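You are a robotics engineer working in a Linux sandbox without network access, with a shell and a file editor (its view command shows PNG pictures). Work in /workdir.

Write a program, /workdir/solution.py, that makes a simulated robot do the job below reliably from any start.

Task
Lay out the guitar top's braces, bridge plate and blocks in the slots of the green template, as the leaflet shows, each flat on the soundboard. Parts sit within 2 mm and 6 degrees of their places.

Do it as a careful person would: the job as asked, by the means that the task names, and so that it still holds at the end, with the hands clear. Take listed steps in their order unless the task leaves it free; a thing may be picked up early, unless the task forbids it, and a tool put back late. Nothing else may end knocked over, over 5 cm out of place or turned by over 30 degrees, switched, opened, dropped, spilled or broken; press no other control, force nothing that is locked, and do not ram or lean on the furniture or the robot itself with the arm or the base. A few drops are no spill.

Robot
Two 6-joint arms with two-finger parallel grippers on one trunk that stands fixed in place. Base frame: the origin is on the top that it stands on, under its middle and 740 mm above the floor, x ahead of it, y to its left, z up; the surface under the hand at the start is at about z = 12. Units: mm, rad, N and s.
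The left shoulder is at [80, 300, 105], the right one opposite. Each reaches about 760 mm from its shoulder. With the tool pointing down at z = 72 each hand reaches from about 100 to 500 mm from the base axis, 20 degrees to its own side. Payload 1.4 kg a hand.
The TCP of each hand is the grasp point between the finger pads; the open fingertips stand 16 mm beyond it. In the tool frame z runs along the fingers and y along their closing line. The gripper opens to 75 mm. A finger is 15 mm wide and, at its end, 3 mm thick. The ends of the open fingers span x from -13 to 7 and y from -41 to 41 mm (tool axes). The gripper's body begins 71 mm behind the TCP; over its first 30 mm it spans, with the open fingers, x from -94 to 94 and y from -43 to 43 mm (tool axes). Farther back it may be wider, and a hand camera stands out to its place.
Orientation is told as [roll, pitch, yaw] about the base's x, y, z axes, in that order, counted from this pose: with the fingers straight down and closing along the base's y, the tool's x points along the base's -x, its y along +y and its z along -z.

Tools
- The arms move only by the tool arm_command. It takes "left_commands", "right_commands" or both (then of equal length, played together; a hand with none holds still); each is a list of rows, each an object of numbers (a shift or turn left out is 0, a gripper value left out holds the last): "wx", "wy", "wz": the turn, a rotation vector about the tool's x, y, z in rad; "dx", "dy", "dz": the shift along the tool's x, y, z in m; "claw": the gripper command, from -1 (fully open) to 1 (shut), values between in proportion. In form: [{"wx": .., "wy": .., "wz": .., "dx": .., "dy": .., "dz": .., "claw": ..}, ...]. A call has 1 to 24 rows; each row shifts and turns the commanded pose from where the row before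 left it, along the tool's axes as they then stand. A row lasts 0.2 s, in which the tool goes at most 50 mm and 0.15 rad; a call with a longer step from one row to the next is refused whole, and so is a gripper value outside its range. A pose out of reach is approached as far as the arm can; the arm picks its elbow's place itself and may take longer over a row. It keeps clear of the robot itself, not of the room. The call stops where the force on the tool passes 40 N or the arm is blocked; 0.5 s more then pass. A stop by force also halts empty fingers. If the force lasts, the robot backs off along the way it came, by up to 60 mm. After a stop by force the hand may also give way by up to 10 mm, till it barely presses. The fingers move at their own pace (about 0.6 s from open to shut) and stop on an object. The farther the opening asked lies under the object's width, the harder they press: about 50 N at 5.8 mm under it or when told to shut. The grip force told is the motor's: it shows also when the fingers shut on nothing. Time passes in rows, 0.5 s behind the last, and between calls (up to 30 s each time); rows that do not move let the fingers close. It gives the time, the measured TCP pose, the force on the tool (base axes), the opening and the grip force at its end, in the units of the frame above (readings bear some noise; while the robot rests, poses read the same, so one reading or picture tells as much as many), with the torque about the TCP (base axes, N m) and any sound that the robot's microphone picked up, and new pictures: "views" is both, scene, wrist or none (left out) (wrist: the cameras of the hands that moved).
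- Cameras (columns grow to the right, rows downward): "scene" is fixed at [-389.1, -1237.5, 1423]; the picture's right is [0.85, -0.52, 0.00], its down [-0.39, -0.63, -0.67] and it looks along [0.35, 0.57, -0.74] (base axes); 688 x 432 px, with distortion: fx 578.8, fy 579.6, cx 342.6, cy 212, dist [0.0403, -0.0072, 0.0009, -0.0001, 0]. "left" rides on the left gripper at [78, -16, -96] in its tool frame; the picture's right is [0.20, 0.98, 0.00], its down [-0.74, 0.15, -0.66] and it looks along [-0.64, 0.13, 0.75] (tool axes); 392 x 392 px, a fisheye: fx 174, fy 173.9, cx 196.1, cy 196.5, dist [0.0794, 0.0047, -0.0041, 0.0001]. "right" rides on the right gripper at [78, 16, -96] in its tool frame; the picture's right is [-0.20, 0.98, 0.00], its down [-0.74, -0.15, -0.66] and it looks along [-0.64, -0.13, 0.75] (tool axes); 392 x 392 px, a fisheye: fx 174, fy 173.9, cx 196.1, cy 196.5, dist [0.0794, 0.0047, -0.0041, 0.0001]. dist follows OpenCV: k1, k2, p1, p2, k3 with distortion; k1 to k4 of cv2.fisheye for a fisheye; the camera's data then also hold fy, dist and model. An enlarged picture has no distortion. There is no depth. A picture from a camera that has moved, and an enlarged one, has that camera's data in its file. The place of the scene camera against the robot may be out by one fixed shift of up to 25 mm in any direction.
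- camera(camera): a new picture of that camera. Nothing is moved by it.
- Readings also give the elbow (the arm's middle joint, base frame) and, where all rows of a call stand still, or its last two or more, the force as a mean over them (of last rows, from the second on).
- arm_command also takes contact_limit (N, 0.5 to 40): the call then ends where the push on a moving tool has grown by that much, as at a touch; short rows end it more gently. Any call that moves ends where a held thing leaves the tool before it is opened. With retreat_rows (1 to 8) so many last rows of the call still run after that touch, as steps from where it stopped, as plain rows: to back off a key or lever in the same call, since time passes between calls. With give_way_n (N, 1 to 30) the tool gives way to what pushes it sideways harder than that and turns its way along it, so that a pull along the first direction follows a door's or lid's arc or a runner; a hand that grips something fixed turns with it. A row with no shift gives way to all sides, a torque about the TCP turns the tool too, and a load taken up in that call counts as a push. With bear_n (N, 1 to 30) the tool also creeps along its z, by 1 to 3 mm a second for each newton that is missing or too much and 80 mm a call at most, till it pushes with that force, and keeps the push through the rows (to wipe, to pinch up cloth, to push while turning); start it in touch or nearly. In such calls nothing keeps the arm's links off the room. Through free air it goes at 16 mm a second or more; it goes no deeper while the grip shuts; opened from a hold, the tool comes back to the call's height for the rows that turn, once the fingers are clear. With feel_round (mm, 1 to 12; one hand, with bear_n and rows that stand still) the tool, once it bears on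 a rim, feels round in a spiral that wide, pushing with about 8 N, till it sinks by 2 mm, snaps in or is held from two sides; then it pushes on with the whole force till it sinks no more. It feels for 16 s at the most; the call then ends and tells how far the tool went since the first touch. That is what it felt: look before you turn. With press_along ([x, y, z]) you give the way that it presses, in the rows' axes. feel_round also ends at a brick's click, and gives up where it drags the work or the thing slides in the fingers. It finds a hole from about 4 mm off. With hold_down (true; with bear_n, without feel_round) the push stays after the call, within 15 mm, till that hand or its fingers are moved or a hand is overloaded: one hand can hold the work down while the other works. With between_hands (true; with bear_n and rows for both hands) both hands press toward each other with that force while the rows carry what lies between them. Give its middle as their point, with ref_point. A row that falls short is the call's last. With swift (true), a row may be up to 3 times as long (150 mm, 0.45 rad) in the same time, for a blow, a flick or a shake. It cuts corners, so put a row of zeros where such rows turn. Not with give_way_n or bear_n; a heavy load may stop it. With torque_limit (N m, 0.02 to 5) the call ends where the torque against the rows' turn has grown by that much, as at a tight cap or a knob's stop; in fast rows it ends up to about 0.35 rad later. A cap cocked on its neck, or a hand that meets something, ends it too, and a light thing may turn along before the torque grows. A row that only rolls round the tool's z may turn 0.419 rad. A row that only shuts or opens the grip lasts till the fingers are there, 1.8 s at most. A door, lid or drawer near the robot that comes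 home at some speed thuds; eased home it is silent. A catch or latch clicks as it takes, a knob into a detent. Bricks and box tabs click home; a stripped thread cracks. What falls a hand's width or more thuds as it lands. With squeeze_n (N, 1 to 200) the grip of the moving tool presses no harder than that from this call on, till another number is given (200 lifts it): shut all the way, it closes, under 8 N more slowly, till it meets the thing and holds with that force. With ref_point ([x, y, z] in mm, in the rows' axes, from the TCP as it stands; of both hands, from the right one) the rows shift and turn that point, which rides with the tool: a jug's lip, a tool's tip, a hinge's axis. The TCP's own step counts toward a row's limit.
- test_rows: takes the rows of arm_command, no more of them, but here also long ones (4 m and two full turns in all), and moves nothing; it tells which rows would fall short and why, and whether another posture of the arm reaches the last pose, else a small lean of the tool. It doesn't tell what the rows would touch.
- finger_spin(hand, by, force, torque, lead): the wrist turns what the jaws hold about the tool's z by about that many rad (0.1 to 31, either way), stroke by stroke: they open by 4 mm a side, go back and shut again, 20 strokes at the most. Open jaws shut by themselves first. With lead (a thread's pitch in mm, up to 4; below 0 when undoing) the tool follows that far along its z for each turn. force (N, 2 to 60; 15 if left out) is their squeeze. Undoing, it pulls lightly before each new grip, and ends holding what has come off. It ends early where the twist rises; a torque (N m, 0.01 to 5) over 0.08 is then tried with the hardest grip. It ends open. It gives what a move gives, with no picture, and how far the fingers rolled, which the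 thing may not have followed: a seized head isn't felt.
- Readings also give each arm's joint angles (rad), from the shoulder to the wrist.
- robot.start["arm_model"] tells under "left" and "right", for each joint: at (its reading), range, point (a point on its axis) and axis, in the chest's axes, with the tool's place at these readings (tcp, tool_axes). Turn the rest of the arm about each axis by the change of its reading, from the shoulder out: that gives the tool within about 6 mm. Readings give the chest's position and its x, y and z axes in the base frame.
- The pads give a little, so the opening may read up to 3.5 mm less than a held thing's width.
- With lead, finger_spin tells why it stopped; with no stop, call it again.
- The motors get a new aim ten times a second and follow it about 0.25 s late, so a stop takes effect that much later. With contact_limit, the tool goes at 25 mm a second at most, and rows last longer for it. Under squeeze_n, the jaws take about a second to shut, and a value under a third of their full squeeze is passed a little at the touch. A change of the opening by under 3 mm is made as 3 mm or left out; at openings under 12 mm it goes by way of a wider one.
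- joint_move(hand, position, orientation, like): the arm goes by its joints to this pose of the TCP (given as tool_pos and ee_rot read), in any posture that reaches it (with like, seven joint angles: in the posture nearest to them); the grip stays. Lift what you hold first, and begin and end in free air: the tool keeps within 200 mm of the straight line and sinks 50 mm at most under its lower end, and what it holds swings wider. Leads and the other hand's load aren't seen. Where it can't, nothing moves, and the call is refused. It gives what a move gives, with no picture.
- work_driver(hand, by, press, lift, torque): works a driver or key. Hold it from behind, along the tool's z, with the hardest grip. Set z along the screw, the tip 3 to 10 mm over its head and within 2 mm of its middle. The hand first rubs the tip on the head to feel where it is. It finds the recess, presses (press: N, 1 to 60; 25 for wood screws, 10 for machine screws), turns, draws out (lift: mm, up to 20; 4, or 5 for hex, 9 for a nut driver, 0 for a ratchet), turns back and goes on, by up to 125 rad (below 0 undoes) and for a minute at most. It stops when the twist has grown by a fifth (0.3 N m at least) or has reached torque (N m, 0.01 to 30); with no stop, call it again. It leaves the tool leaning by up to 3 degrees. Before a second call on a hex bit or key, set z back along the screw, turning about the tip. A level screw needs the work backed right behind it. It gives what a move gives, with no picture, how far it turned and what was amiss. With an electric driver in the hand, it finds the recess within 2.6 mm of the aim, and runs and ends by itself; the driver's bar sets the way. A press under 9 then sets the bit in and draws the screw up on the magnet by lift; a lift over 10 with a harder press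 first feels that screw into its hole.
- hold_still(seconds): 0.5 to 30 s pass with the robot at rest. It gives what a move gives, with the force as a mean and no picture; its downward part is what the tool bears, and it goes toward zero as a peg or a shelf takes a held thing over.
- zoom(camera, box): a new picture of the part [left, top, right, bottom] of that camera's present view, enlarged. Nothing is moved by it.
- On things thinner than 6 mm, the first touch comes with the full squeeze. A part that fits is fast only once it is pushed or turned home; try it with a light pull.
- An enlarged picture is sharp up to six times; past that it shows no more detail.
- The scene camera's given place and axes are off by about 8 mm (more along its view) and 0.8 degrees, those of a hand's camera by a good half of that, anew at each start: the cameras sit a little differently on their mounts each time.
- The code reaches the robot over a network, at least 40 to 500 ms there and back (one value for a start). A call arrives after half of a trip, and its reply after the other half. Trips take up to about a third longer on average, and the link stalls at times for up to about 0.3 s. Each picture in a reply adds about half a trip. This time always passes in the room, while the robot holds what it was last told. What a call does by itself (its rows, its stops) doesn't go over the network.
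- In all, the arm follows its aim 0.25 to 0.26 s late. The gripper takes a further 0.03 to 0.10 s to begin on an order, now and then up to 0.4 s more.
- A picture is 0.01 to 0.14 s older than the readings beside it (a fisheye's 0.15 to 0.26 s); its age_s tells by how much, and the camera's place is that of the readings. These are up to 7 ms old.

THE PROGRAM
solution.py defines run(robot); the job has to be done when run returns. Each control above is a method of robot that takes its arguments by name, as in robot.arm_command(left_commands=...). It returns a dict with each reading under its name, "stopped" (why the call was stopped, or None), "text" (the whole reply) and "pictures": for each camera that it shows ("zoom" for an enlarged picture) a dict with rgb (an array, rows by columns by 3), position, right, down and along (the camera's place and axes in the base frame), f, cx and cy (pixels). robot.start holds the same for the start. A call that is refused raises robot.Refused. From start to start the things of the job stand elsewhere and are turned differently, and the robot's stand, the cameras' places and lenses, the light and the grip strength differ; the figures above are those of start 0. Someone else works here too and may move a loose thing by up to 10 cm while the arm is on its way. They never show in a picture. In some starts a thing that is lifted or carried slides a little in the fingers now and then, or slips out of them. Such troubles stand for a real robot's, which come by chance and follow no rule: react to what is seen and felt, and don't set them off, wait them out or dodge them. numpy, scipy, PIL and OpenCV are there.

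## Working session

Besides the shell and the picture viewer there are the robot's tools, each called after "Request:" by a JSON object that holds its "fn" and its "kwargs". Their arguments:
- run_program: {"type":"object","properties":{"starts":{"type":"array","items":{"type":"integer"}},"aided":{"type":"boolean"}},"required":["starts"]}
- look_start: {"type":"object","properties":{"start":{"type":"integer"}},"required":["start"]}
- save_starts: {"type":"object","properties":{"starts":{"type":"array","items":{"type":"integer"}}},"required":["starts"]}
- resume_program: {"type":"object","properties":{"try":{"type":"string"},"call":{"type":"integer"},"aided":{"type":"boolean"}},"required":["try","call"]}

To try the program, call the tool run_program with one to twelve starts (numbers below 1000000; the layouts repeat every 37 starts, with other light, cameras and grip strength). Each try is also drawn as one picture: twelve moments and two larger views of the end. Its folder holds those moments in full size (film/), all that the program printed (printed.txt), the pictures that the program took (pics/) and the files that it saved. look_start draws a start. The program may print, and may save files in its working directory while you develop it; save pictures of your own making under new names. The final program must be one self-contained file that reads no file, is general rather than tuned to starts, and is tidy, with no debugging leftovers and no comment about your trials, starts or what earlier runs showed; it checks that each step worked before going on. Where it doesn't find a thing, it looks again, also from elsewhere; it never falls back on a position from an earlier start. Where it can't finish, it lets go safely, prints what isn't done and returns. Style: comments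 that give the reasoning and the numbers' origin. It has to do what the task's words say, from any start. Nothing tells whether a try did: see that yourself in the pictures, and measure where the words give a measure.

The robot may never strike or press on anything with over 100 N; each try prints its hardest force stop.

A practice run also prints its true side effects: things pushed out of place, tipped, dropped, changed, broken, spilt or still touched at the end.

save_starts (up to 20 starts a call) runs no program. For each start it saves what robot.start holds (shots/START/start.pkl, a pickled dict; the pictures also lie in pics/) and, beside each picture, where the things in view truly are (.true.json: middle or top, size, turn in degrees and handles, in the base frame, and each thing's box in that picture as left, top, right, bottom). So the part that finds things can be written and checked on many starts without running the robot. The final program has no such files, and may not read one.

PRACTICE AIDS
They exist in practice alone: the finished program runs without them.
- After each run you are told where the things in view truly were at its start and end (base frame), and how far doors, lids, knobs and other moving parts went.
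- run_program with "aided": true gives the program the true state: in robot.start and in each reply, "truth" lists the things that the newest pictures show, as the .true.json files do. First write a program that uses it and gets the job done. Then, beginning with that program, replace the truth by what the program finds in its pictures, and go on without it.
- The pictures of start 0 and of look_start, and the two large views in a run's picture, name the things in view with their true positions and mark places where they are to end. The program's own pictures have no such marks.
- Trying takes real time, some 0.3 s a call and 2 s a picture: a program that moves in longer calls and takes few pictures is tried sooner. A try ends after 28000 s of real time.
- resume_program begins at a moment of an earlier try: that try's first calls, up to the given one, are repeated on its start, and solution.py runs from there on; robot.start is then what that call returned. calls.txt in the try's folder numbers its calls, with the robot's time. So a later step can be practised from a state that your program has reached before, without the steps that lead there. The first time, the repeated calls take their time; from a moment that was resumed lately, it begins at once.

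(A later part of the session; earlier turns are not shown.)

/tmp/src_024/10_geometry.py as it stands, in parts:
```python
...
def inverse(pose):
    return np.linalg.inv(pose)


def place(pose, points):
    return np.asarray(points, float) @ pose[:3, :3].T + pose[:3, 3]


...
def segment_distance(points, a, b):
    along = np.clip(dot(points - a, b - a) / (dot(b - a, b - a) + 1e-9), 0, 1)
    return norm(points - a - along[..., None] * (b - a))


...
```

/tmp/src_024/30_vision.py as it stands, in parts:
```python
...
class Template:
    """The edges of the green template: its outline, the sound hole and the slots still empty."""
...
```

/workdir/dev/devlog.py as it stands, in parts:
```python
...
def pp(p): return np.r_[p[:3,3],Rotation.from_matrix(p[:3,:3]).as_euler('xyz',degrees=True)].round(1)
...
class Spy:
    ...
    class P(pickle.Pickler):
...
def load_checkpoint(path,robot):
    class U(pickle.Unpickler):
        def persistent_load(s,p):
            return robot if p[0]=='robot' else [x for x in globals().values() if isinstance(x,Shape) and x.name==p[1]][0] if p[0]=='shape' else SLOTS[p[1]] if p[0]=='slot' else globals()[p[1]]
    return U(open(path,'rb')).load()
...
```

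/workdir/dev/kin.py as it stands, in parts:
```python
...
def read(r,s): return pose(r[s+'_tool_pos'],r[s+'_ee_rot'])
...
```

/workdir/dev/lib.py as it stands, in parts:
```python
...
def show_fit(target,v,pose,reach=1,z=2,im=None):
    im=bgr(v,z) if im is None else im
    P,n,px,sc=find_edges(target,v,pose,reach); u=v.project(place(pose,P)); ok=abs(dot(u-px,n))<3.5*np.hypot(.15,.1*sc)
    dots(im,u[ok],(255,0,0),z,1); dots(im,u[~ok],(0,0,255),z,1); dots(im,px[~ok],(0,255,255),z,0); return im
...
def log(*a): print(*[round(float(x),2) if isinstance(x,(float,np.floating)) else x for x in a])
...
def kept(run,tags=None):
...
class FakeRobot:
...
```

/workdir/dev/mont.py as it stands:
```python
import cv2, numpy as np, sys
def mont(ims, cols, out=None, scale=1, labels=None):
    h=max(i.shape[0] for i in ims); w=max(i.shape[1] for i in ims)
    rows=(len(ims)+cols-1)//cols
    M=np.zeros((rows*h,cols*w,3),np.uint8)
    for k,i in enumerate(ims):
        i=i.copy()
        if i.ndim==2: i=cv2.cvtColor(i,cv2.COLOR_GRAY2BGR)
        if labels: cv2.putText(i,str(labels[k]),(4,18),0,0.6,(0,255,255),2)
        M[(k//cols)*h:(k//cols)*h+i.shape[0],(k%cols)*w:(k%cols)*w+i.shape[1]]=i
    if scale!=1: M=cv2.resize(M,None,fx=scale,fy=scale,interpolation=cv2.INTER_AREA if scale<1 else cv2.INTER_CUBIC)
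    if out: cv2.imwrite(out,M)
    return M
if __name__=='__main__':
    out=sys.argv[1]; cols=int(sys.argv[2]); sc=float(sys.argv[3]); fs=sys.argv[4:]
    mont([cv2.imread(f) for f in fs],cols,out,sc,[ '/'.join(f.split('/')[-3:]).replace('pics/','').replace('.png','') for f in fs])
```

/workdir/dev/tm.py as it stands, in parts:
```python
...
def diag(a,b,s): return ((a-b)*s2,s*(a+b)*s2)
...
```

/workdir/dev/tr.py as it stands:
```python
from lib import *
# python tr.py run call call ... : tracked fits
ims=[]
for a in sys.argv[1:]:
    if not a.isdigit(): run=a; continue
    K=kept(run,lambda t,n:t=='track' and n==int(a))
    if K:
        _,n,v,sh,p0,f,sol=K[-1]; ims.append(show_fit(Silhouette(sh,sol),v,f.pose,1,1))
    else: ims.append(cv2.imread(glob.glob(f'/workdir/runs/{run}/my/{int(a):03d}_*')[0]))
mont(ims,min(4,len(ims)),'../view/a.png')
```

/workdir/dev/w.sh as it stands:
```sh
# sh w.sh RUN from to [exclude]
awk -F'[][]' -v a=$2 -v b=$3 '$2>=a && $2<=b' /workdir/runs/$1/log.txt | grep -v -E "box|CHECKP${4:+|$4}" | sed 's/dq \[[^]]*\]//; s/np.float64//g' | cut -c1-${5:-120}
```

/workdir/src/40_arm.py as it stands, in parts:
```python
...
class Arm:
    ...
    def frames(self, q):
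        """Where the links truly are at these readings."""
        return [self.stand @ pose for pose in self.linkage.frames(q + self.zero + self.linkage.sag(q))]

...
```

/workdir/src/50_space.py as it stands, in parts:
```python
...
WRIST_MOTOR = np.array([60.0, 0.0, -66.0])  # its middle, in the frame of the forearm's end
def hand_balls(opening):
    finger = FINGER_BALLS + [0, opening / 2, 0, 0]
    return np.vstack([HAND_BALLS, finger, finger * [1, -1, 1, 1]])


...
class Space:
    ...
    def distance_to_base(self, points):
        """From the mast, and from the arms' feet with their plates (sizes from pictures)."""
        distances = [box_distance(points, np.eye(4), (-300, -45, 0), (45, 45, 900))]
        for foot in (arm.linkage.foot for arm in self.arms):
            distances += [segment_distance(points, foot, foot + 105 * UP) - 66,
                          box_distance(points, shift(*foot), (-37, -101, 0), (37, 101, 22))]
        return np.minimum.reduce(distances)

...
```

View /workdir/view/a.png

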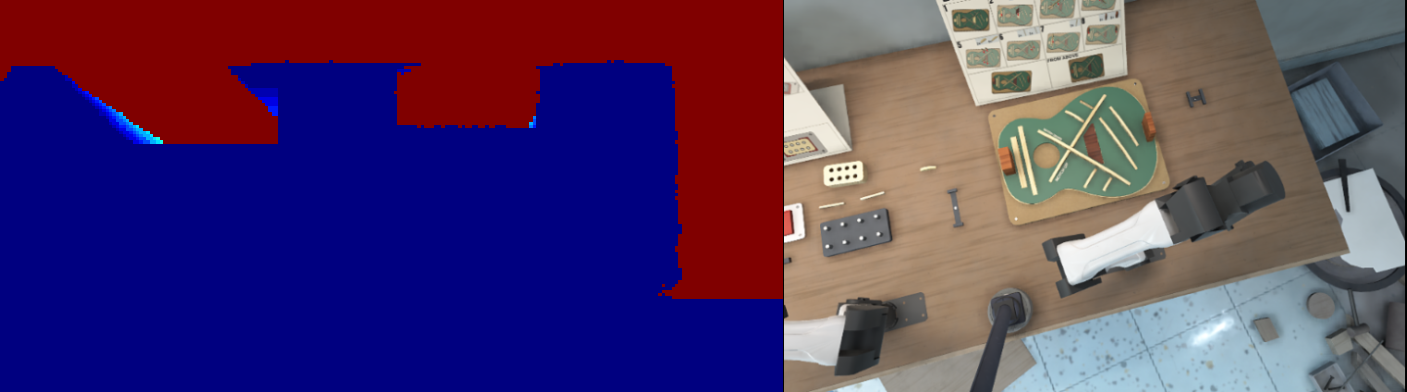

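```bash
cd /workdir/dev; cat > t27.py <<'E'
from lib import *
for p in sorted(glob.glob(f'/workdir/runs/{sys.argv[1]}*/log.txt')):
  run=p.split('/')[3]
  if "stop " not in open(p).read(): continue
  for t,n,side,a0,a1,q,aims,F,text in kept(run,lambda t,n:t=='send'):
    if "robot's body" not in text and 'blocked' not in text: continue
    cps=sorted(int(os.path.basename(c)[:-4]) for c in glob.glob(f'/workdir/runs/{run}/cp/*.pkl'))
    job=load_checkpoint(f'/workdir/runs/{run}/cp/{max([cps[0]]+[c for c in cps if c<=n])}.pkl',FakeRobot(None))[0]
    arm=job.arms[side=='right']
    _, shoulder, elbow, forearm, w, tool = arm.linkage.frames(q)
    b=hand_balls(10); P=place(tool,b[:,:3])
    own=segment_distance(P,shoulder[:3,3],elbow[:3,3])-50-b[:,3]; base=job.space.distance_to_base(P)-b[:,3]
    print(run,n,side,'body' if 'body' in text else 'out',q,'own',own.min().round(),own.argmin(),'base',base.min().round(),base.argmin(),P[base.argmin()].round(),'\n     tool',pp(arm.frames(q)[-1]),'el',elbow[:3,3].round(),'fa',forearm[:3,3].round(),'mot',place(forearm,WRIST_MOTOR).round(),'F',F,[l for l in text.splitlines() if 'leant' in l])
E
python t27.py 028
```

```text
028_start10 477 right body [-1.55 -0.45  2.38  0.68  0.52  0.6 ] own 44.0 12 base 23.0 12 [  40. -425.   60.] 
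     tool [ 121.3 -539.8   47.1 -179.8   45.   137.8] el [  58. -205.  343.] fa [  62. -441.  255.] mot [  64. -526.  228.] F [-2.3 -0.2  1.9] []
028_start17 763 left body [-0.55 -0.51  2.22  1.52 -0.1   1.07] own 8.0 8 base 9.0 8 [119. 234. 139.] 
     tool [ 120.3  201.2   67.7 -180.    -4.6 -149.8] el [-33. 357. 335.] fa [180. 227. 301.] mot [226. 199. 230.] F [ 1.2 -0.9  0.6] []
028_start17 777 left body [-0.53 -0.51  2.21  1.54 -0.11  1.07] own 9.0 8 base 10.0 8 [120. 234. 142.] 
     tool [ 120.1  202.1   70.6  179.7   -5.3 -149.1] el [-33. 355. 336.] fa [182. 228. 303.] mot [228. 201. 231.] F [ 0.3 -1.5  1.3] []
028_start17 791 left body [-0.68 -0.56  2.22  1.53 -0.03  1.21] own 8.0 8 base 9.0 8 [110. 227. 141.] 
     tool [ 116.3  196.7   69.  -179.8    0.  -149.4] el [-34. 376. 329.] fa [161. 218. 307.] mot [206. 182. 238.] F [1.5 0.4 1.5] []
028_start17 794 left body [-0.68 -0.56  2.22  1.53 -0.03  1.21] own 8.0 8 base 9.0 8 [110. 227. 141.] 
     tool [ 116.2  196.8   68.9 -179.9    0.  -149.3] el [-33. 376. 329.] fa [162. 217. 306.] mot [206. 182. 238.] F [-0.8  1.4  0.3] []
028_start2 603 right out [-0.8   0.57  1.44  0.23  0.08  0.18] own 225.0 10 base 302.0 12 [ 351. -603.   34.] 
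     tool [ 446.9 -681.1   23.7 -179.6   48.6  144.1] el [ 174. -417.  327.] fa [ 334. -580.  220.] mot [ 396. -644.  226.] F [-0.3  0.3  4.6] []
028_start6 497 right out [-0.21  0.02  2.2  -0.03  0.61  0.77] own 166.0 10 base 179.0 10 [ 341. -360.  174.] 
     tool [ 451.9 -317.7   52.1 -148.5   54.2 -113.6] el [  85. -305.  369.] fa [ 282. -347.  217.] mot [ 368. -366.  227.] F [-2.4  1.6  6.8] []
028_start6 544 right body [ 1.41 -0.06  2.21  0.17 -0.45 -0.47] own 155.0 10 base -1.0 12 [ 66. -36.  42.] 
     tool [ 174.5   31.6   31.7  178.8   49.8 -135.9] el [  61. -295.  368.] fa [ 95. -86. 230.] mot [109.   2. 229.] F [ 2.4  0.5 -2.5] []
028_start9 461 right out [ 0.39 -0.1   2.35 -0.2   0.05  0.42] own 143.0 10 base 151.0 10 [ 298. -202.  176.] 
     tool [ 411.9 -169.7   45.6 -146.3   50.2 -112. ] el [  55. -302.  368.] fa [ 237. -227.  210.] mot [ 316. -195.  233.] F [-0.9 -0.6  4.8] []
028_start9 462 right out [ 0.38 -0.09  2.34 -0.2   0.05  0.42] own 143.0 10 base 151.0 10 [ 299. -203.  176.] 
     tool [ 412.8 -171.8   45.4 -146.4   50.2 -112.6] el [  56. -302.  368.] fa [ 238. -228.  210.] mot [ 317. -196.  233.] F [-1.2  0.6  4.7] []
```

```bash
cd /workdir; w() { echo "--- $1"; sh dev/w.sh $1 $2 $3 "glide off|settle|=====|sight" 125; }; w 028_start17 218 262; w 028_start21 222 280;  w 028_start2 120 252
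```

```text
--- 028_start17
[220] track bridge plate 1.0 73 [1. 0. -1.9 0. -0.3 -0.2] z 10.34
[222] track bridge plate 1.0 73 [-0.6 0.8 -0.1 -0. 0. -0. ] z 10.26
[231] floor at 1.32 part 10.24 [0.0, 0.0, 0.0, 0.0, 8.0]
[238] shut 43.8 [2.2 0.4 0.5 -0.2 0.4 -0.3] 54.7
[238] SETBACK the fingers missed the bridge plate
[241] explore [430. -600. 0.]
[246] recognise red [421. -593. 20.] 107 [('bridge plate', 1.08, 0.93, [7.5, -0.9]), ('bridge plate', 1.21, 0.89, [7.5, -0.9]
[247] plan relay bridge plate inf 3.34 right False 0.13 [310. -670. 0. 0. 0. -165.6]
[253] track bridge plate 1.0 73 [0.4 0.1 2.1 0.2 0.1 0. ] z 9.59
[255] track bridge plate 1.0 73 [-0.6 1.4 -0.3 0.1 -0.2 -0. ] z 9.24
[261] floor at 8.26 part 9.28 [0.0, 0.0, 0.0, 0.0, 8.0]
--- 028_start21
[228] track bridge plate 1.0 73 [2. -1.4 -0.8 0.1 -0.2 0.1] z 9.73
[230] track bridge plate 1.0 73 [-0.5 0.9 -0.8 -0. -0.1 -0.1] z 8.92
[239] floor at 1.55 part 8.95 [0.0, 0.0, 0.0, 0.0, 8.0]
[241] shut 43.8 [1.5 1.5 -0.7 -0.5 0. -0.1] 52.6
[241] SETBACK the fingers missed the bridge plate
[244] explore [420. -700. 0.]
[250] recognise red [418. -697. 20.] 106 [('bridge plate', 0.76, 0.92, [9.5, -0.1]), ('bridge plate', 0.76, 0.92, [9.5, -0.2]
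[251] plan relay bridge plate inf 3.79 right False 0.57 [180. -670. 0. 0. 0. -162.5]
[258] track bridge plate 0.99 72 [0.2 -0.8 -0. -0. -0.2 -0.2] z 9.54
[260] track bridge plate 1.0 73 [-0.6 1.1 -0.4 -0. -0.1 -0.2] z 9.15
[266] floor at 7.11 part 9.15 [0.0, 0.0, 0.0, 0.0, 8.0]
[270] shut 32.9 [0.2 -0.9 -0.9 0.1 0.3 -0.2] 52.2
[272] track bridge plate 1.0 52 [-1.4 0.2 0.8 0.1 0.2 0. ] z 51.78
[280] laid True [0.6 1.4 3.2 0.3 0.1 0.1]
--- 028_start2
[120] notch [-0.01 0.01 0.3 -0.04] [409.3 -626.8 3.2 -0.4 0.2 -5.2]
[126] recognise red [361. -752. 20.] 107 [('bridge plate', 0.69, 0.96, [9.6, -0.2]), ('bridge plate', 0.78, 0.96, [9.8, -0.1]
[129] recognise pale [495. -713. 7.] 41 [('short finger brace', 0.13, 1.0, [1.3, 0.0]), ('short finger brace', 2.47, 0.67, [3
[132] recognise pale [109. -649. 7.] 130 [('short tone bar', 0.24, 1.0, [1.6, 0.3]), ('short tone bar', 2.93, 0.63, [4.4, 89.
[135] recognise pale [146. -851. 7.] 169 [('long tone bar', 0.47, 0.98, [2.2, -0.1]), ('long tone bar', 3.04, 0.59, [4.5, 89.
[139] recognise pale [35. -456. 7.] 58 [('long finger brace', 0.18, 1.0, [1.5, -0.1]), ('maple spacer', 2.08, 0.74, [-2.1, 89
[139] FOUND lower cross brace [-9. 2. 1.] 0 [-0. 0.2]
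[139] FOUND flat brace [-10. 3. -1.] -180 [-2.2 4.8]
[139] FOUND neck block [-9. 2. 0.] 0 [-0.2 -0.1]
[139] FOUND end block [-7. -1. -0.] 0 [-0.1 -0.1]
[139] FOUND transverse bar [-10. 3. 1.] 0 [0.1 0.2]
[139] FOUND short finger brace [-10. 5. -0.] -180 [0.1 -0.3]
[139] FOUND long finger brace [-9. 5. 1.] -1 [0.1 0.2]
[139] FOUND upper cross brace [-7. 2. 3.] 0 [-0.1 0.2]
[139] FOUND bridge plate [-10. -0. 2.] 0 [-0.2 0.3]
[139] FOUND short finger brace [-8. -0. 1.] 0 [0. -0.1]
[139] FOUND short tone bar [-9. 0. 2.] -1 [0.3 -0.3]
[139] FOUND long tone bar [-9. 1. 2.] -1 [-0.1 0.3]
[139] FOUND long finger brace [-10. 2. 1.] -180 [-0.1 -0. ]
[140] plan relay flat brace inf 3.05 right False 0.02 [160. -80. 0. 0. 0. 156.6]
[142] plan relay flat brace inf 3.05 right False 0.02 [160. -80. 0. 0. 0. -27.1]
[149] track flat brace 1.0 63 [-0.7 -0.1 0.7 0. -0.3 -0.1] z 6.23
[151] track flat brace 0.93 54 [-0.5 0.2 0.2 -0. -0.2 -0.2] z 6.49
[160] floor at 2.24 part 6.42 [0.0, 0.0, 0.0, 0.0, 8.0]
[162] shut 13.9 [0.4 -0.3 -0.5 -0.1 -0.1 0.1] 59.9
[164] track flat brace 0.95 35 [-0.6 -1.1 0.1 0.4 -0.4 0.2] z 51.05
[172] laid True [0.2 0.8 1.9 0.2 -0. -0.2]
[179] plan direct flat brace 0.0 right [1. 0. 19.2 180. 0. 180. ]
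[183] track flat brace 1.0 57 [-1.2 1.2 0.4 -0.1 -0.4 0.1] z 1.53
[185] track flat brace 0.98 60 [-0. -0.7 -0.1 -0. -0.2 0.1] z 1.45
[187] floor at 7.42 part 1.45 [0.0, 0.0, 0.0, 0.0]
[194] shut 0.0 [1.3 10. -0.9 -2.8 0.4 0.4] 46.5
[194] SETBACK the fingers missed the flat brace
[197] explore [160. -80. 0.]
[202] recognise pale [148. -74. 7.] 140 [('flat brace', 1.19, 0.81, [1.6, -26.2]), ('flat brace', 1.19, 0.81, [1.6, -26.2])]
[203] plan relay flat brace inf 4.72 right False 3.33 [150. -100. 0. 0. 0. -13.4]
[205] plan relay flat brace inf 4.77 left False 3.42 [180. -100. 0. 0. 0. -10.7]
[213] track flat brace 0.5 27 [1.6 -1.8 0.5 -0. 0. 0. ] z 2.86
[215] track flat brace 0.57 30 [-1.1 -0.9 -0.3 0. -0. -0.1] z 3.02
[222] floor at 4.89 part 2.88 [0.0, 0.0, 0.0, 0.0, 8.0]
[227] shut 0.0 [0.9 0.3 -1.4 0. 0. -0.2] 45.7
[227] SETBACK the fingers missed the flat brace
[230] explore [160. -80. 0.]
[237] recognise pale [147. -80. 7.] 141 [('flat brace', 1.21, 0.83, [1.6, 26.2]), ('flat brace', 1.24, 0.83, [1.5, 26.2])]
[238] plan relay flat brace inf 4.5 right False 2.87 [190. -100. 0. 0. 0. -9.2]
[240] plan relay flat brace inf 4.57 right False 2.87 [220. -110. 0. 0. 0. -4.1]
[246] track flat brace 0.81 52 [1.8 2.3 -0.5 0.1 -0.6 1.1] z 2.14
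[248] track flat brace 0.8 41 [-0.2 -0.5 0.1 0. -0.1 0.1] z 1.95
[251] floor at 9.32 part 1.92 [0.0, 0.0, 0.0, 0.0, 8.0]
[251] SETBACK something lies under the fingers beside the flat brace
```

```bash
cd /workdir; w() { echo "--- $1"; sh dev/w.sh $1 $2 $3 "glide off|settle|=====|explore${4:+|$4}" 115; }; w 028_start17 262 300 sight; w 028_start13 395 419; w 028_start2 425 480 sight; w 028_start21 465 530; w 028_start17 425 447; w 028_start16 1150 1169; w 028_start9 120 131
```

```text
--- 028_start17
[268] shut 44.0 [2.4 -1.7 1.7 0.1 0.2 -0.2] 55.3
[268] SETBACK the fingers missed the bridge plate
[276] recognise red [423. -597. 20.] 108 [('bridge plate', 1.36, 0.81, [10.5, -0.2]), ('bridge plate', 1.43, 0.78, 
[277] plan relay bridge plate inf 3.75 right False 1.0 [320. -670. 0. 0. 0. 47.9]
[283] track bridge plate 1.0 73 [3.4 -1.6 -0.8 -0.1 0.4 -0.5] z 9.65
[285] track bridge plate 1.0 73 [-0.5 1.1 -0.6 -0. -0.1 -0.1] z 9.08
[295] floor at 0.97 part 9.1 [0.0, 0.0, 0.0, 0.0, 8.0]
[297] shut 44.0 [0.1 1.2 -0.3 -0.3 0. -0.2] 54.8
[297] SETBACK the fingers missed the bridge plate
--- 028_start13
[396] plan direct long finger brace 2.28 right [9.1 0. 22.8 180. -50. 180. ]
[400] track long finger brace 0.97 56 [-0.1 -2. -0.9 -0.1 0.2 0.1] z -0.31
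[402] track long finger brace 0.97 56 [-0. 2.2 -0.2 -0. -0.1 0.1] z -0.48
[408] floor at -0.77 part -0.48 [0.0, 0.0, 0.0, 0.0]
[411] shut 5.8 [-1. -0.7 -0.4 0.1 0. 0.5] 49.8
[413] track long finger brace 1.0 30 [2.3 -0.7 1.1 0.7 2.1 0. ] z 45.42
[418] track long finger brace 0.0 0 [0. 0. -0. 0. 0. -0.] z 26.18
[418] SETBACK the long finger brace is not where it was
[419] SETBACK no room to lay the long finger brace down
--- 028_start2
[428] track upper cross brace 0.71 34 [0. 0.1 0. -0.2 -0.1 -0. ] z 39.53
[430] side [[-2.1 -0.1 -1.2] [0.3 5.7 34.7]] F [-2. -4. 2.]
[431] end [[-0.7 -1. -9.9] [3.3 -0.6 37.4]] F [-4. 3. 2.]
[433] home [[0.7 0.7 -1. ] [0.7 -0.1 -2.7]] F [-0. 2. 4.]
[433] OFF upper cross brace [0.7 -0.3 -1.8] [-1.3 1.6 4.4]
[439] track upper cross brace 0.87 59 [0.4 -0. 1. 0.7 -0. -0.2] z 15.93
[439] INSPECT upper cross brace [0.4 0.5 1.1] None
[440] plan relay long finger brace inf 4.94 right True 0.09 [50. -470. 0. 0. 0. 32.3]
[446] track long finger brace 0.0 0 [-0. -0. -0. 0. -0. -0.] z 1.49
[446] SETBACK the long finger brace is not where it was
[450] plan relay long finger brace inf 5.34 right True 0.82 [550. -30. 0. 0. 0. 25.6]
[457] track long finger brace 0.98 57 [-3.3 -1.7 -0.9 -0.1 0. 0. ] z 0.54
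[459] track long finger brace 0.96 51 [0.2 1.6 -0.5 -0. -0. 0.1] z 0.01
[464] floor at -0.77 part 0.0 [0.0, 0.0, 0.0, 0.0]
[468] shut 5.6 [-0.8 -0.4 -0.3 0.1 -0.3 -0.1] 59.9
[470] track long finger brace 1.0 24 [2.7 -0.1 0.1 0.1 0.4 0. ] z 46.13
[479] laid True [0.1 0.4 -1. -0.1 -0.1 -0.2]
--- 028_start21
[466] plan direct long finger brace 2.28 right [9.1 0. 22.8 180. -50. 180. ]
[470] track long finger brace 0.95 55 [-0.3 0.6 -1.9 0.1 0.7 0.5] z -1.54
[472] track long finger brace 0.95 55 [0.3 -1.3 0.4 0. 0.1 -0.3] z -1.19
[478] floor at -0.92 part -1.2 [0.0, 0.0, 0.0, 0.0]
[481] shut 5.9 [-1.7 -0.1 -0.7 0.1 -0.1 -0.3] 52.3
[483] track long finger brace 0.88 28 [2.3 -0.7 1.6 0.5 0.9 -0.2] z 46.69
[489] track long finger brace 0.0 0 [-0. 0. 0. 0. -0. -0.] z 25.74
[489] SETBACK the long finger brace is not where it was
[497] laid True [-0.1 -0.2 2.2 0. 0.1 -0.1]
[501] plan direct long finger brace 2.28 right [9.1 0. 22.8 180. -50. 180. ]
[505] track long finger brace 0.98 57 [-1.5 0.2 -1.7 -0. 0.6 1.5] z -0.36
[507] track long finger brace 0.95 55 [-0.1 1.1 0.2 -0. -0.2 0.1] z -0.18
[510] floor at 3.33 part -0.18 [0.0, 0.0, 0.0, 0.0]
[512] shut 5.6 [1.1 -1.9 -1.1 0.6 0.7 0.5] 51.7
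[514] track long finger brace 0.91 30 [-3.4 0.5 -1. -0.9 -0.8 0.5] z 46.34
[519] track long finger brace 0.9 9 [0.3 0.1 -0.1 -0. -0. -0. ] z 26.32
[519] sight right 0.56 30 [2.46 -5.72 1.65 -0.33 -0.47 0.01]
[519] SETBACK the template does not show
[529] laid True [4. 0.4 0.9 0.1 -0.9 0.3]
--- 028_start17
[426] track long finger brace 1.0 12 [-0.4 -0. -0. 0. 0.1 0.1] z 26.57
[426] sight right 0.91 85 [1.48 0.43 -0.82 0.29 -0.36 0.06]
[430] rim at 3.56 [4.1 2.3 3.6 0.2 -0.1 -0.1]
[432] side [[-2.4 0.9 1.2] [-1.8 1.2 9.1]] F [-1. -7. -0.]
[433] end [[2.3 1.5 0.8] [3.1 1.1 10.3]] F [-7. 2. -1.]
[434] home [[-0.8 -1.2 -0.9] [-0.8 -1.1 -0.4]] F [2. 2. 7.]
[434] OFF long finger brace [0.8 1.2 -0.7] [-0.3 -3.2 7. ]
[440] sight right 0.85 242 [-0.43 -1.04 -0.38 -0.19 0.21 0.21]
[440] track long finger brace 0.89 32 [0.4 0.2 0.7 -1. -0.4 0. ] z 15.59
[440] INSPECT long finger brace [0.4 0.4 0.9] None
[441] plan relay short finger brace inf 106.25 right True 0.21 [320. -580. 0. 0. 0. -69.9]
[447] track short finger brace 0.0 0 [0. 0. -0. -0. 0. -0.] z 1.44
[447] SETBACK the short finger brace is not where it was
--- 028_start16
[1155] laid True [0. 0.9 -1.5 0.2 0.1 -0.1]
[1162] plan relay short finger brace inf 220.87 left True 0.0 [250. 0. 0. 0. 0. 148.7]
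[1169] track short finger brace 0.0 0 [-0. 0. -0. -0. -0. 0.] z -0.03
[1169] SETBACK the short finger brace is not where it was
--- 028_start9
[121] recognise pale [425. 180. 7.] 40 [('short finger brace', 0.29, 1.0, [-0.8, -0.1]), ('short finger brace', 2.5
[121] FOUND upper cross brace [-14. -2. 2.] -1 [-0.1 -0. ]
[121] FOUND short tone bar [-15. -1. 1.] -1 [-0. -0.1]
[121] FOUND short finger brace [-14. 0. 0.] 179 [0.1 0.2]
[121] FOUND long tone bar [-17. -4. 1.] 180 [0. 0.2]
[121] FOUND bridge plate [-15. -2. 1.] 0 [-0.3 -0. ]
[121] FOUND long finger brace [-15. -2. -0.] 180 [-0. -0.1]
[121] FOUND flat brace [-11. 0. -0.] 179 [-0.1 0.2]
[121] FOUND transverse bar [-7. -1. 0.] -1 [-0. -0.2]
[121] FOUND lower cross brace [-14. -1. 4.] 0 [-0.3 -0.3]
[121] FOUND neck block [-12. -0. -1.] 179 [0.4 -0.4]
[121] FOUND long finger brace [-10. -1. -1.] -1 [-0.1 0. ]
[121] FOUND end block [-10. -2. -2.] 0 [0. -0.5]
[121] FOUND short finger brace [-12. -2. -1.] -1 [-0.1 -0.1]
[122] plan relay flat brace inf 3.1 right False 0.02 [260. 110. 0. 0. 0. 9.6]
[130] track flat brace 0.47 33 [2.2 -3.9 0.5 -0. -0.1 0.2] z -0.03
[130] SETBACK the flat brace is not where it was
```

```bash
cd /workdir/dev; rm -f ../view/a.png; python tr.py 028_start13 418 028_start21 489 519 028_start2 446 028_start17 447 028_start16 1169 028_start9 130 028_start10 1247
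```

```text
(no output)
```

View /workdir/view/a.png

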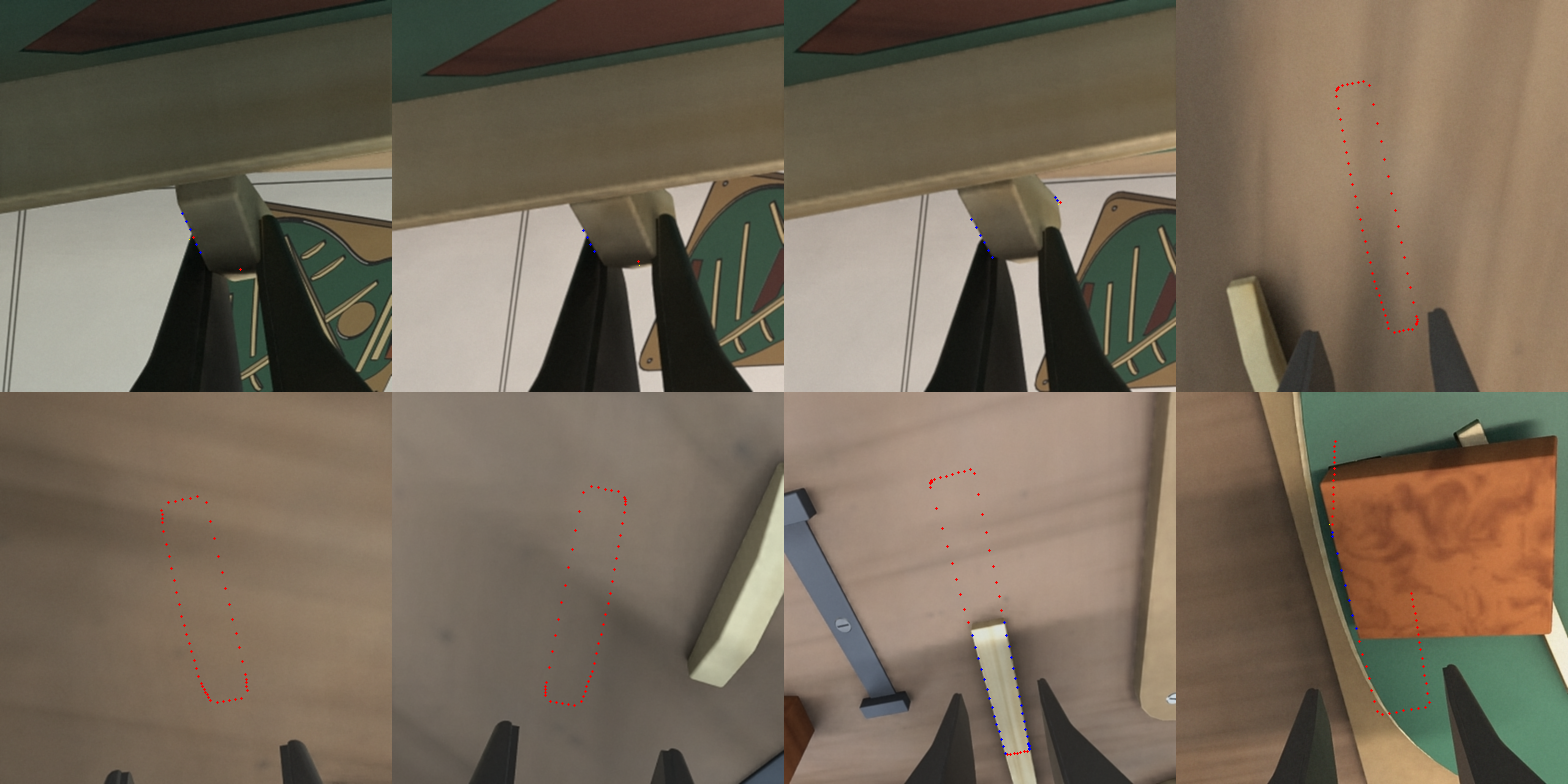

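```bash
cd /workdir; w() { echo "--- $1"; sh dev/w.sh $1 $2 $3 "glide off|settle|=====|explore|floor|shut${4:+|$4}" 115; }; w 028_start10 1190 1247; w 028_start14 1002 1120 "sight|side"; grep -h -E "INSPECT|OFF" runs/028_start16/log.txt | grep plate | cut -c1-80; echo; for s in 2 6 8 9 10 12 13 14 16 17 20 21; do echo -n "$s: "; grep -E "INSPECT|OFF|=====" runs/028_start$s/log.txt | awk '/=====/{if($3!=s)printf " %s:",$3; s=$3} /OFF/{printf "o"} /INSPECT/{printf "i"} END{print ""}'; done
```

```text
--- 028_start10
[1190] home [[-1.8 -0.1 -0.6] [-1.8 -0.2 -0.3]] F [1. 2. 7.]
[1190] OFF end block [1.8 0.1 -0.5] [-1.2 -2.2 7. ]
[1196] sight right 0.61 72 [-0.92 -4.72 -3.52 0.74 -0.91 0.5 ]
[1196] track end block 0.88 45 [1.5 0.3 0.6 0.4 1.5 -0.2] z 15.39
[1196] INSPECT end block [3.3 0.4 1.4] None
[1199] sight right 0.48 245 [4.55 0.47 -0.71 0.27 -0.92 -0.97]
[1202] sight right 0.74 202 [1.36 1.21 -1.5 0.46 -0.35 -0.05]
[1202] track end block 0.74 81 [0.4 0.6 0.8 -0.2 -1.4 0.4] z 16.19
[1202] INSPECT end block [2.1 1. 1.4] None
[1203] plan direct end block 0.02 right [4.6 0. 57.4 180. -5. 180. ]
[1207] track end block 0.98 50 [-2.7 -1.6 -0.2 -0.3 0.1 -0.4] z 15.97
[1209] track end block 1.0 51 [-0.3 -1. -0.3 -0.1 0. -0.2] z 15.68
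[1214] track end block 1.0 44 [0.7 0. -0.3 0.1 -0.5 0.5] z 45.88
[1219] track end block 1.0 44 [0.1 -0. -0.2 -0.1 0.1 0.2] z 26.71
[1219] sight right 0.71 105 [2.1 -0.44 0.96 -0.42 -0.79 -0.41]
[1225] rim at 0.92 [3.5 1.5 0.9 -0.2 -0.1 0.1]
[1227] side [[-2.4 7.4 0.6] [-1.9 7.3 8.2]] F [5. -3. -1.]
[1228] end [[-2.3 5.8 0.2] [-1.5 5.5 9.6]] F [-3. 3. 6.]
[1230] home [[-2.2 2.2 0.1] [-2.2 2.1 0.7]] F [-3. 2. 8.]
[1230] OFF end block [2.2 -2.1 0.4] [3.16 -1.45 8.46]
[1236] sight right 0.8 97 [-1.09 -0.27 -0.06 -0.8 -0.36 -0.23]
[1236] track end block 0.06 3 [-0.3 -0. 0. 2.5 -2.1 0. ] z 14.88
[1239] sight right 0.51 256 [4.32 -0.28 -0.91 0.27 -0.94 -0.91]
[1242] sight right 0.58 201 [2.04 0.28 -1.06 0.12 -0.3 -0.02]
[1243] plan direct end block 0.02 right [4.6 0. 57.4 180. -5. 180. ]
[1247] track end block 0.16 8 [-7.9 2.4 -0.3 -0. -0.1 1. ] z 14.48
[1247] SETBACK the end block is not where it was
--- 028_start14
[1002] track neck block 1.0 52 [0.1 -0.1 0.3 0.1 -0.1 0. ] z 15.14
[1002] INSPECT neck block [0.1 0.2 0.3] None
[1003] plan relay end block inf 3.86 left True 0.09 [180. 140. 0. 0. 0. 81.5]
[1010] track end block 0.97 72 [-1.1 1.6 -1.4 0.1 0. -0.1] z 0.97
[1012] track end block 1.0 74 [-0.9 -0.2 0.8 -0.2 -0.1 0. ] z 1.73
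[1018] track end block 1.0 48 [0.1 -0.3 0.4 -0.1 -0. -0.6] z 46.52
[1026] laid True [-0.5 1.5 0.6 0. 0. 0.4]
[1030] plan direct end block 0.09 right [8.3 0. 57.4 180. -10. 180. ]
[1037] track end block 0.96 71 [0.1 -1.5 -0.9 0.2 -0. 0.2] z -0.0
[1039] track end block 0.99 73 [0.4 2.4 -0. 0.1 -0. 0.2] z -0.01
[1044] track end block 1.0 42 [-0.1 -0.6 0. -0.7 -0. 0.1] z 47.31
[1050] track end block 0.98 41 [-0.1 0.1 -0.1 0. 0.1 -0. ] z 26.66
[1054] rim at 4.41 [5.2 1.2 4.4 -0.3 -0.5 -0.2]
[1057] end [[-3.5 1.2 0.7] [-2.6 1.4 10.6]] F [-4. 2. 7.]
[1059] home [[-4.6 -0.4 1.9] [-4.6 -0.2 2.9]] F [-0. 2. 16.]
[1059] OFF end block [4.6 0.3 2.4] [0.09 -1.45 15.85]
[1063] track end block 0.93 39 [0.5 0.1 0.1 0.1 -0.4 -0. ] z 25.44
[1068] rim at 3.67 [4.8 -2.8 3.7 -0.1 -0.2 -0. ]
[1071] end [[-0.9 -0.7 0.1] [-0.2 -0.8 9.4]] F [-5. -1. 2.]
[1073] home [[-1.3 -0.5 0. ] [-1.3 -0.8 0.2]] F [4. 2. 3.]
[1073] OFF end block [1.2 -0.7 0.1] [-3.61 2.37 3.26]
[1079] track end block 1.0 50 [0.1 -0.2 -2.6 2.4 -0.4 -0.1] z 12.3
[1079] INSPECT end block [0.4 3. 3.1] None
[1082] track end block 0.49 50 [1.1 -2.3 1.1 -3.4 -1.4 -0.2] z 13.32
[1085] track end block 0.4 57 [1. -2.6 1. -3.7 -1.1 0.1] z 13.22
[1086] plan direct end block 0.02 right [4.6 0. 57.4 180. -5. 180. ]
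[1090] track end block 1.0 43 [1.6 -1.1 1.2 -2.3 0.3 0.3] z 13.47
[1092] track end block 1.0 46 [0.1 0.4 0.9 -0.4 0. 0.2] z 14.38
[1097] track end block 1.0 41 [-0.7 0.1 0. 0.5 0.2 0.3] z 47.14
[1102] track end block 0.98 40 [-0. -0. 0.1 -0.1 0. 0.1] z 26.84
[1108] rim at 2.01 [3.2 1. 2. 0. -0. -0.1]
[1111] end [[-0.1 0.4 -0. ] [0.7 0.6 9.1]] F [-5. 3. 2.]
[1113] home [[-0.2 0.4 -0.2] [-0.2 0.6 0.1]] F [-5. 2. 7.]
[1113] OFF end block [0.3 -0.5 -0. ] [5.02 -1.6 6.82]
[1119] track end block 1.0 51 [0.5 0. 0.1 0.5 0.1 -0.2] z 14.98
[1119] INSPECT end block [0.7 0.6 0.2] None
[1120] end: pics 229 clock 1990.0 real 1355.28 cpu 62.16

2:  1:oi 2:oi 3:oi 4:oi 5: 6:oi 7:oii 8:oi 9:oi 10:oi 11:ooooi 12:oii
6: oi 1:oi 2:oi 3:oi 4:oi 5: 6:oi 7: 8:oi 9:oi 10:oi 11:oi 12:ooooiiooii
8: oi 1:oi 2:oi 3:oi 4:oi 5: 6:oi 7:oi 8:oi 9:oi 10:oi 11:oi 12:oiiooi
9: oi 1:oi 2:oi 3:oi 4:oooi 5: 6:oi 7:ooi 8:oi 9:oi 10:oi 11:oi 12:oi
10: oi 1:oi 2:oi 3:oi 4:oi 5: 6:ooi 7:oii 8:oi 9:oi 10:oii 11:oi 12:oiio
12: oi 1:oi 2:oi 3:oi 4:oi 5: 6:oi 7:oi 8:oi 9:oi 10:oi 11:oi 12:ooooooooi
13: oi 1:oi 2:oi 3:oi 4: 5: 6: 7: 8: 9: 10: 11: 12:
14: oi 1:oi 2:oi 3:oi 4:oi 5: 6:oi 7:oi 8:oi 9:oi 10:oi 11:oi 12:ooioi
16: oi 1: 2:oiiioi 3:oi 4:oi 5: 6:oi 7:oii 8:oi 9:ooi 10:oi 11:oi 12:oii
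17: oi 1: 2:oi 3:oi 4:oi 5: 6: 7:oi 8:oi 9:oi 10:oi 11:ooi 12:oi
20: oi 1:oi 2:oi 3:oi 4:ooi 5: 6:oi 7: 8:oi 9:oi 10:oi 11:oi 12:oi
21: oi 1:oi 2:oi 3:oi 4: 5: 6:oi 7:ooiiiooii 8:oi 9:oi 10:oii 11:oi 12:ooi
```

```bash
cd /workdir/dev; cat > sg.py <<'E'
from lib import *
# python sg.py run call ... : template sightings
ims=[]
for a in sys.argv[1:]:
    if not a.isdigit(): run=a; continue
    _,n,views,f=kept(run,lambda t,n:t=='sight' and n==int(a))[-1]
    cps=sorted(int(os.path.basename(c)[:-4]) for c in glob.glob(f'/workdir/runs/{run}/cp/*.pkl'))
    job=load_checkpoint(f'/workdir/runs/{run}/cp/{max([cps[0]]+[c for c in cps if c<=n])}.pkl',FakeRobot(None))[0]
    T=Template(); T.solids=[p.solid for p in job.parts]
    print(run,n,f.share,f.count,np.sqrt(np.diag(inverse(f.information)))*[1,1,1,57,57,57])
    ims+=[show_fit(T,v,f.pose,1.5,1) for v in views]
mont(ims,min(4,len(ims)),'../view/a.png')
E
rm -f ../view/a.png; python sg.py 028_start10 1196 1199 1219 028_start14 1050
```

```text
028_start10 1196 0.6050420168067226 72 [3.22 6.48 3.3  2.46 0.61 1.28]
028_start10 1199 0.4841897233201581 245 [0.21 0.26 0.3  0.09 0.07 0.1 ]
028_start10 1219 0.7142857142857143 105 [0.11 0.23 0.45 0.15 0.18 0.12]
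028_start14 1050 0.7622950819672131 93 [0.31 0.34 0.72 0.4  0.23 0.23]
```

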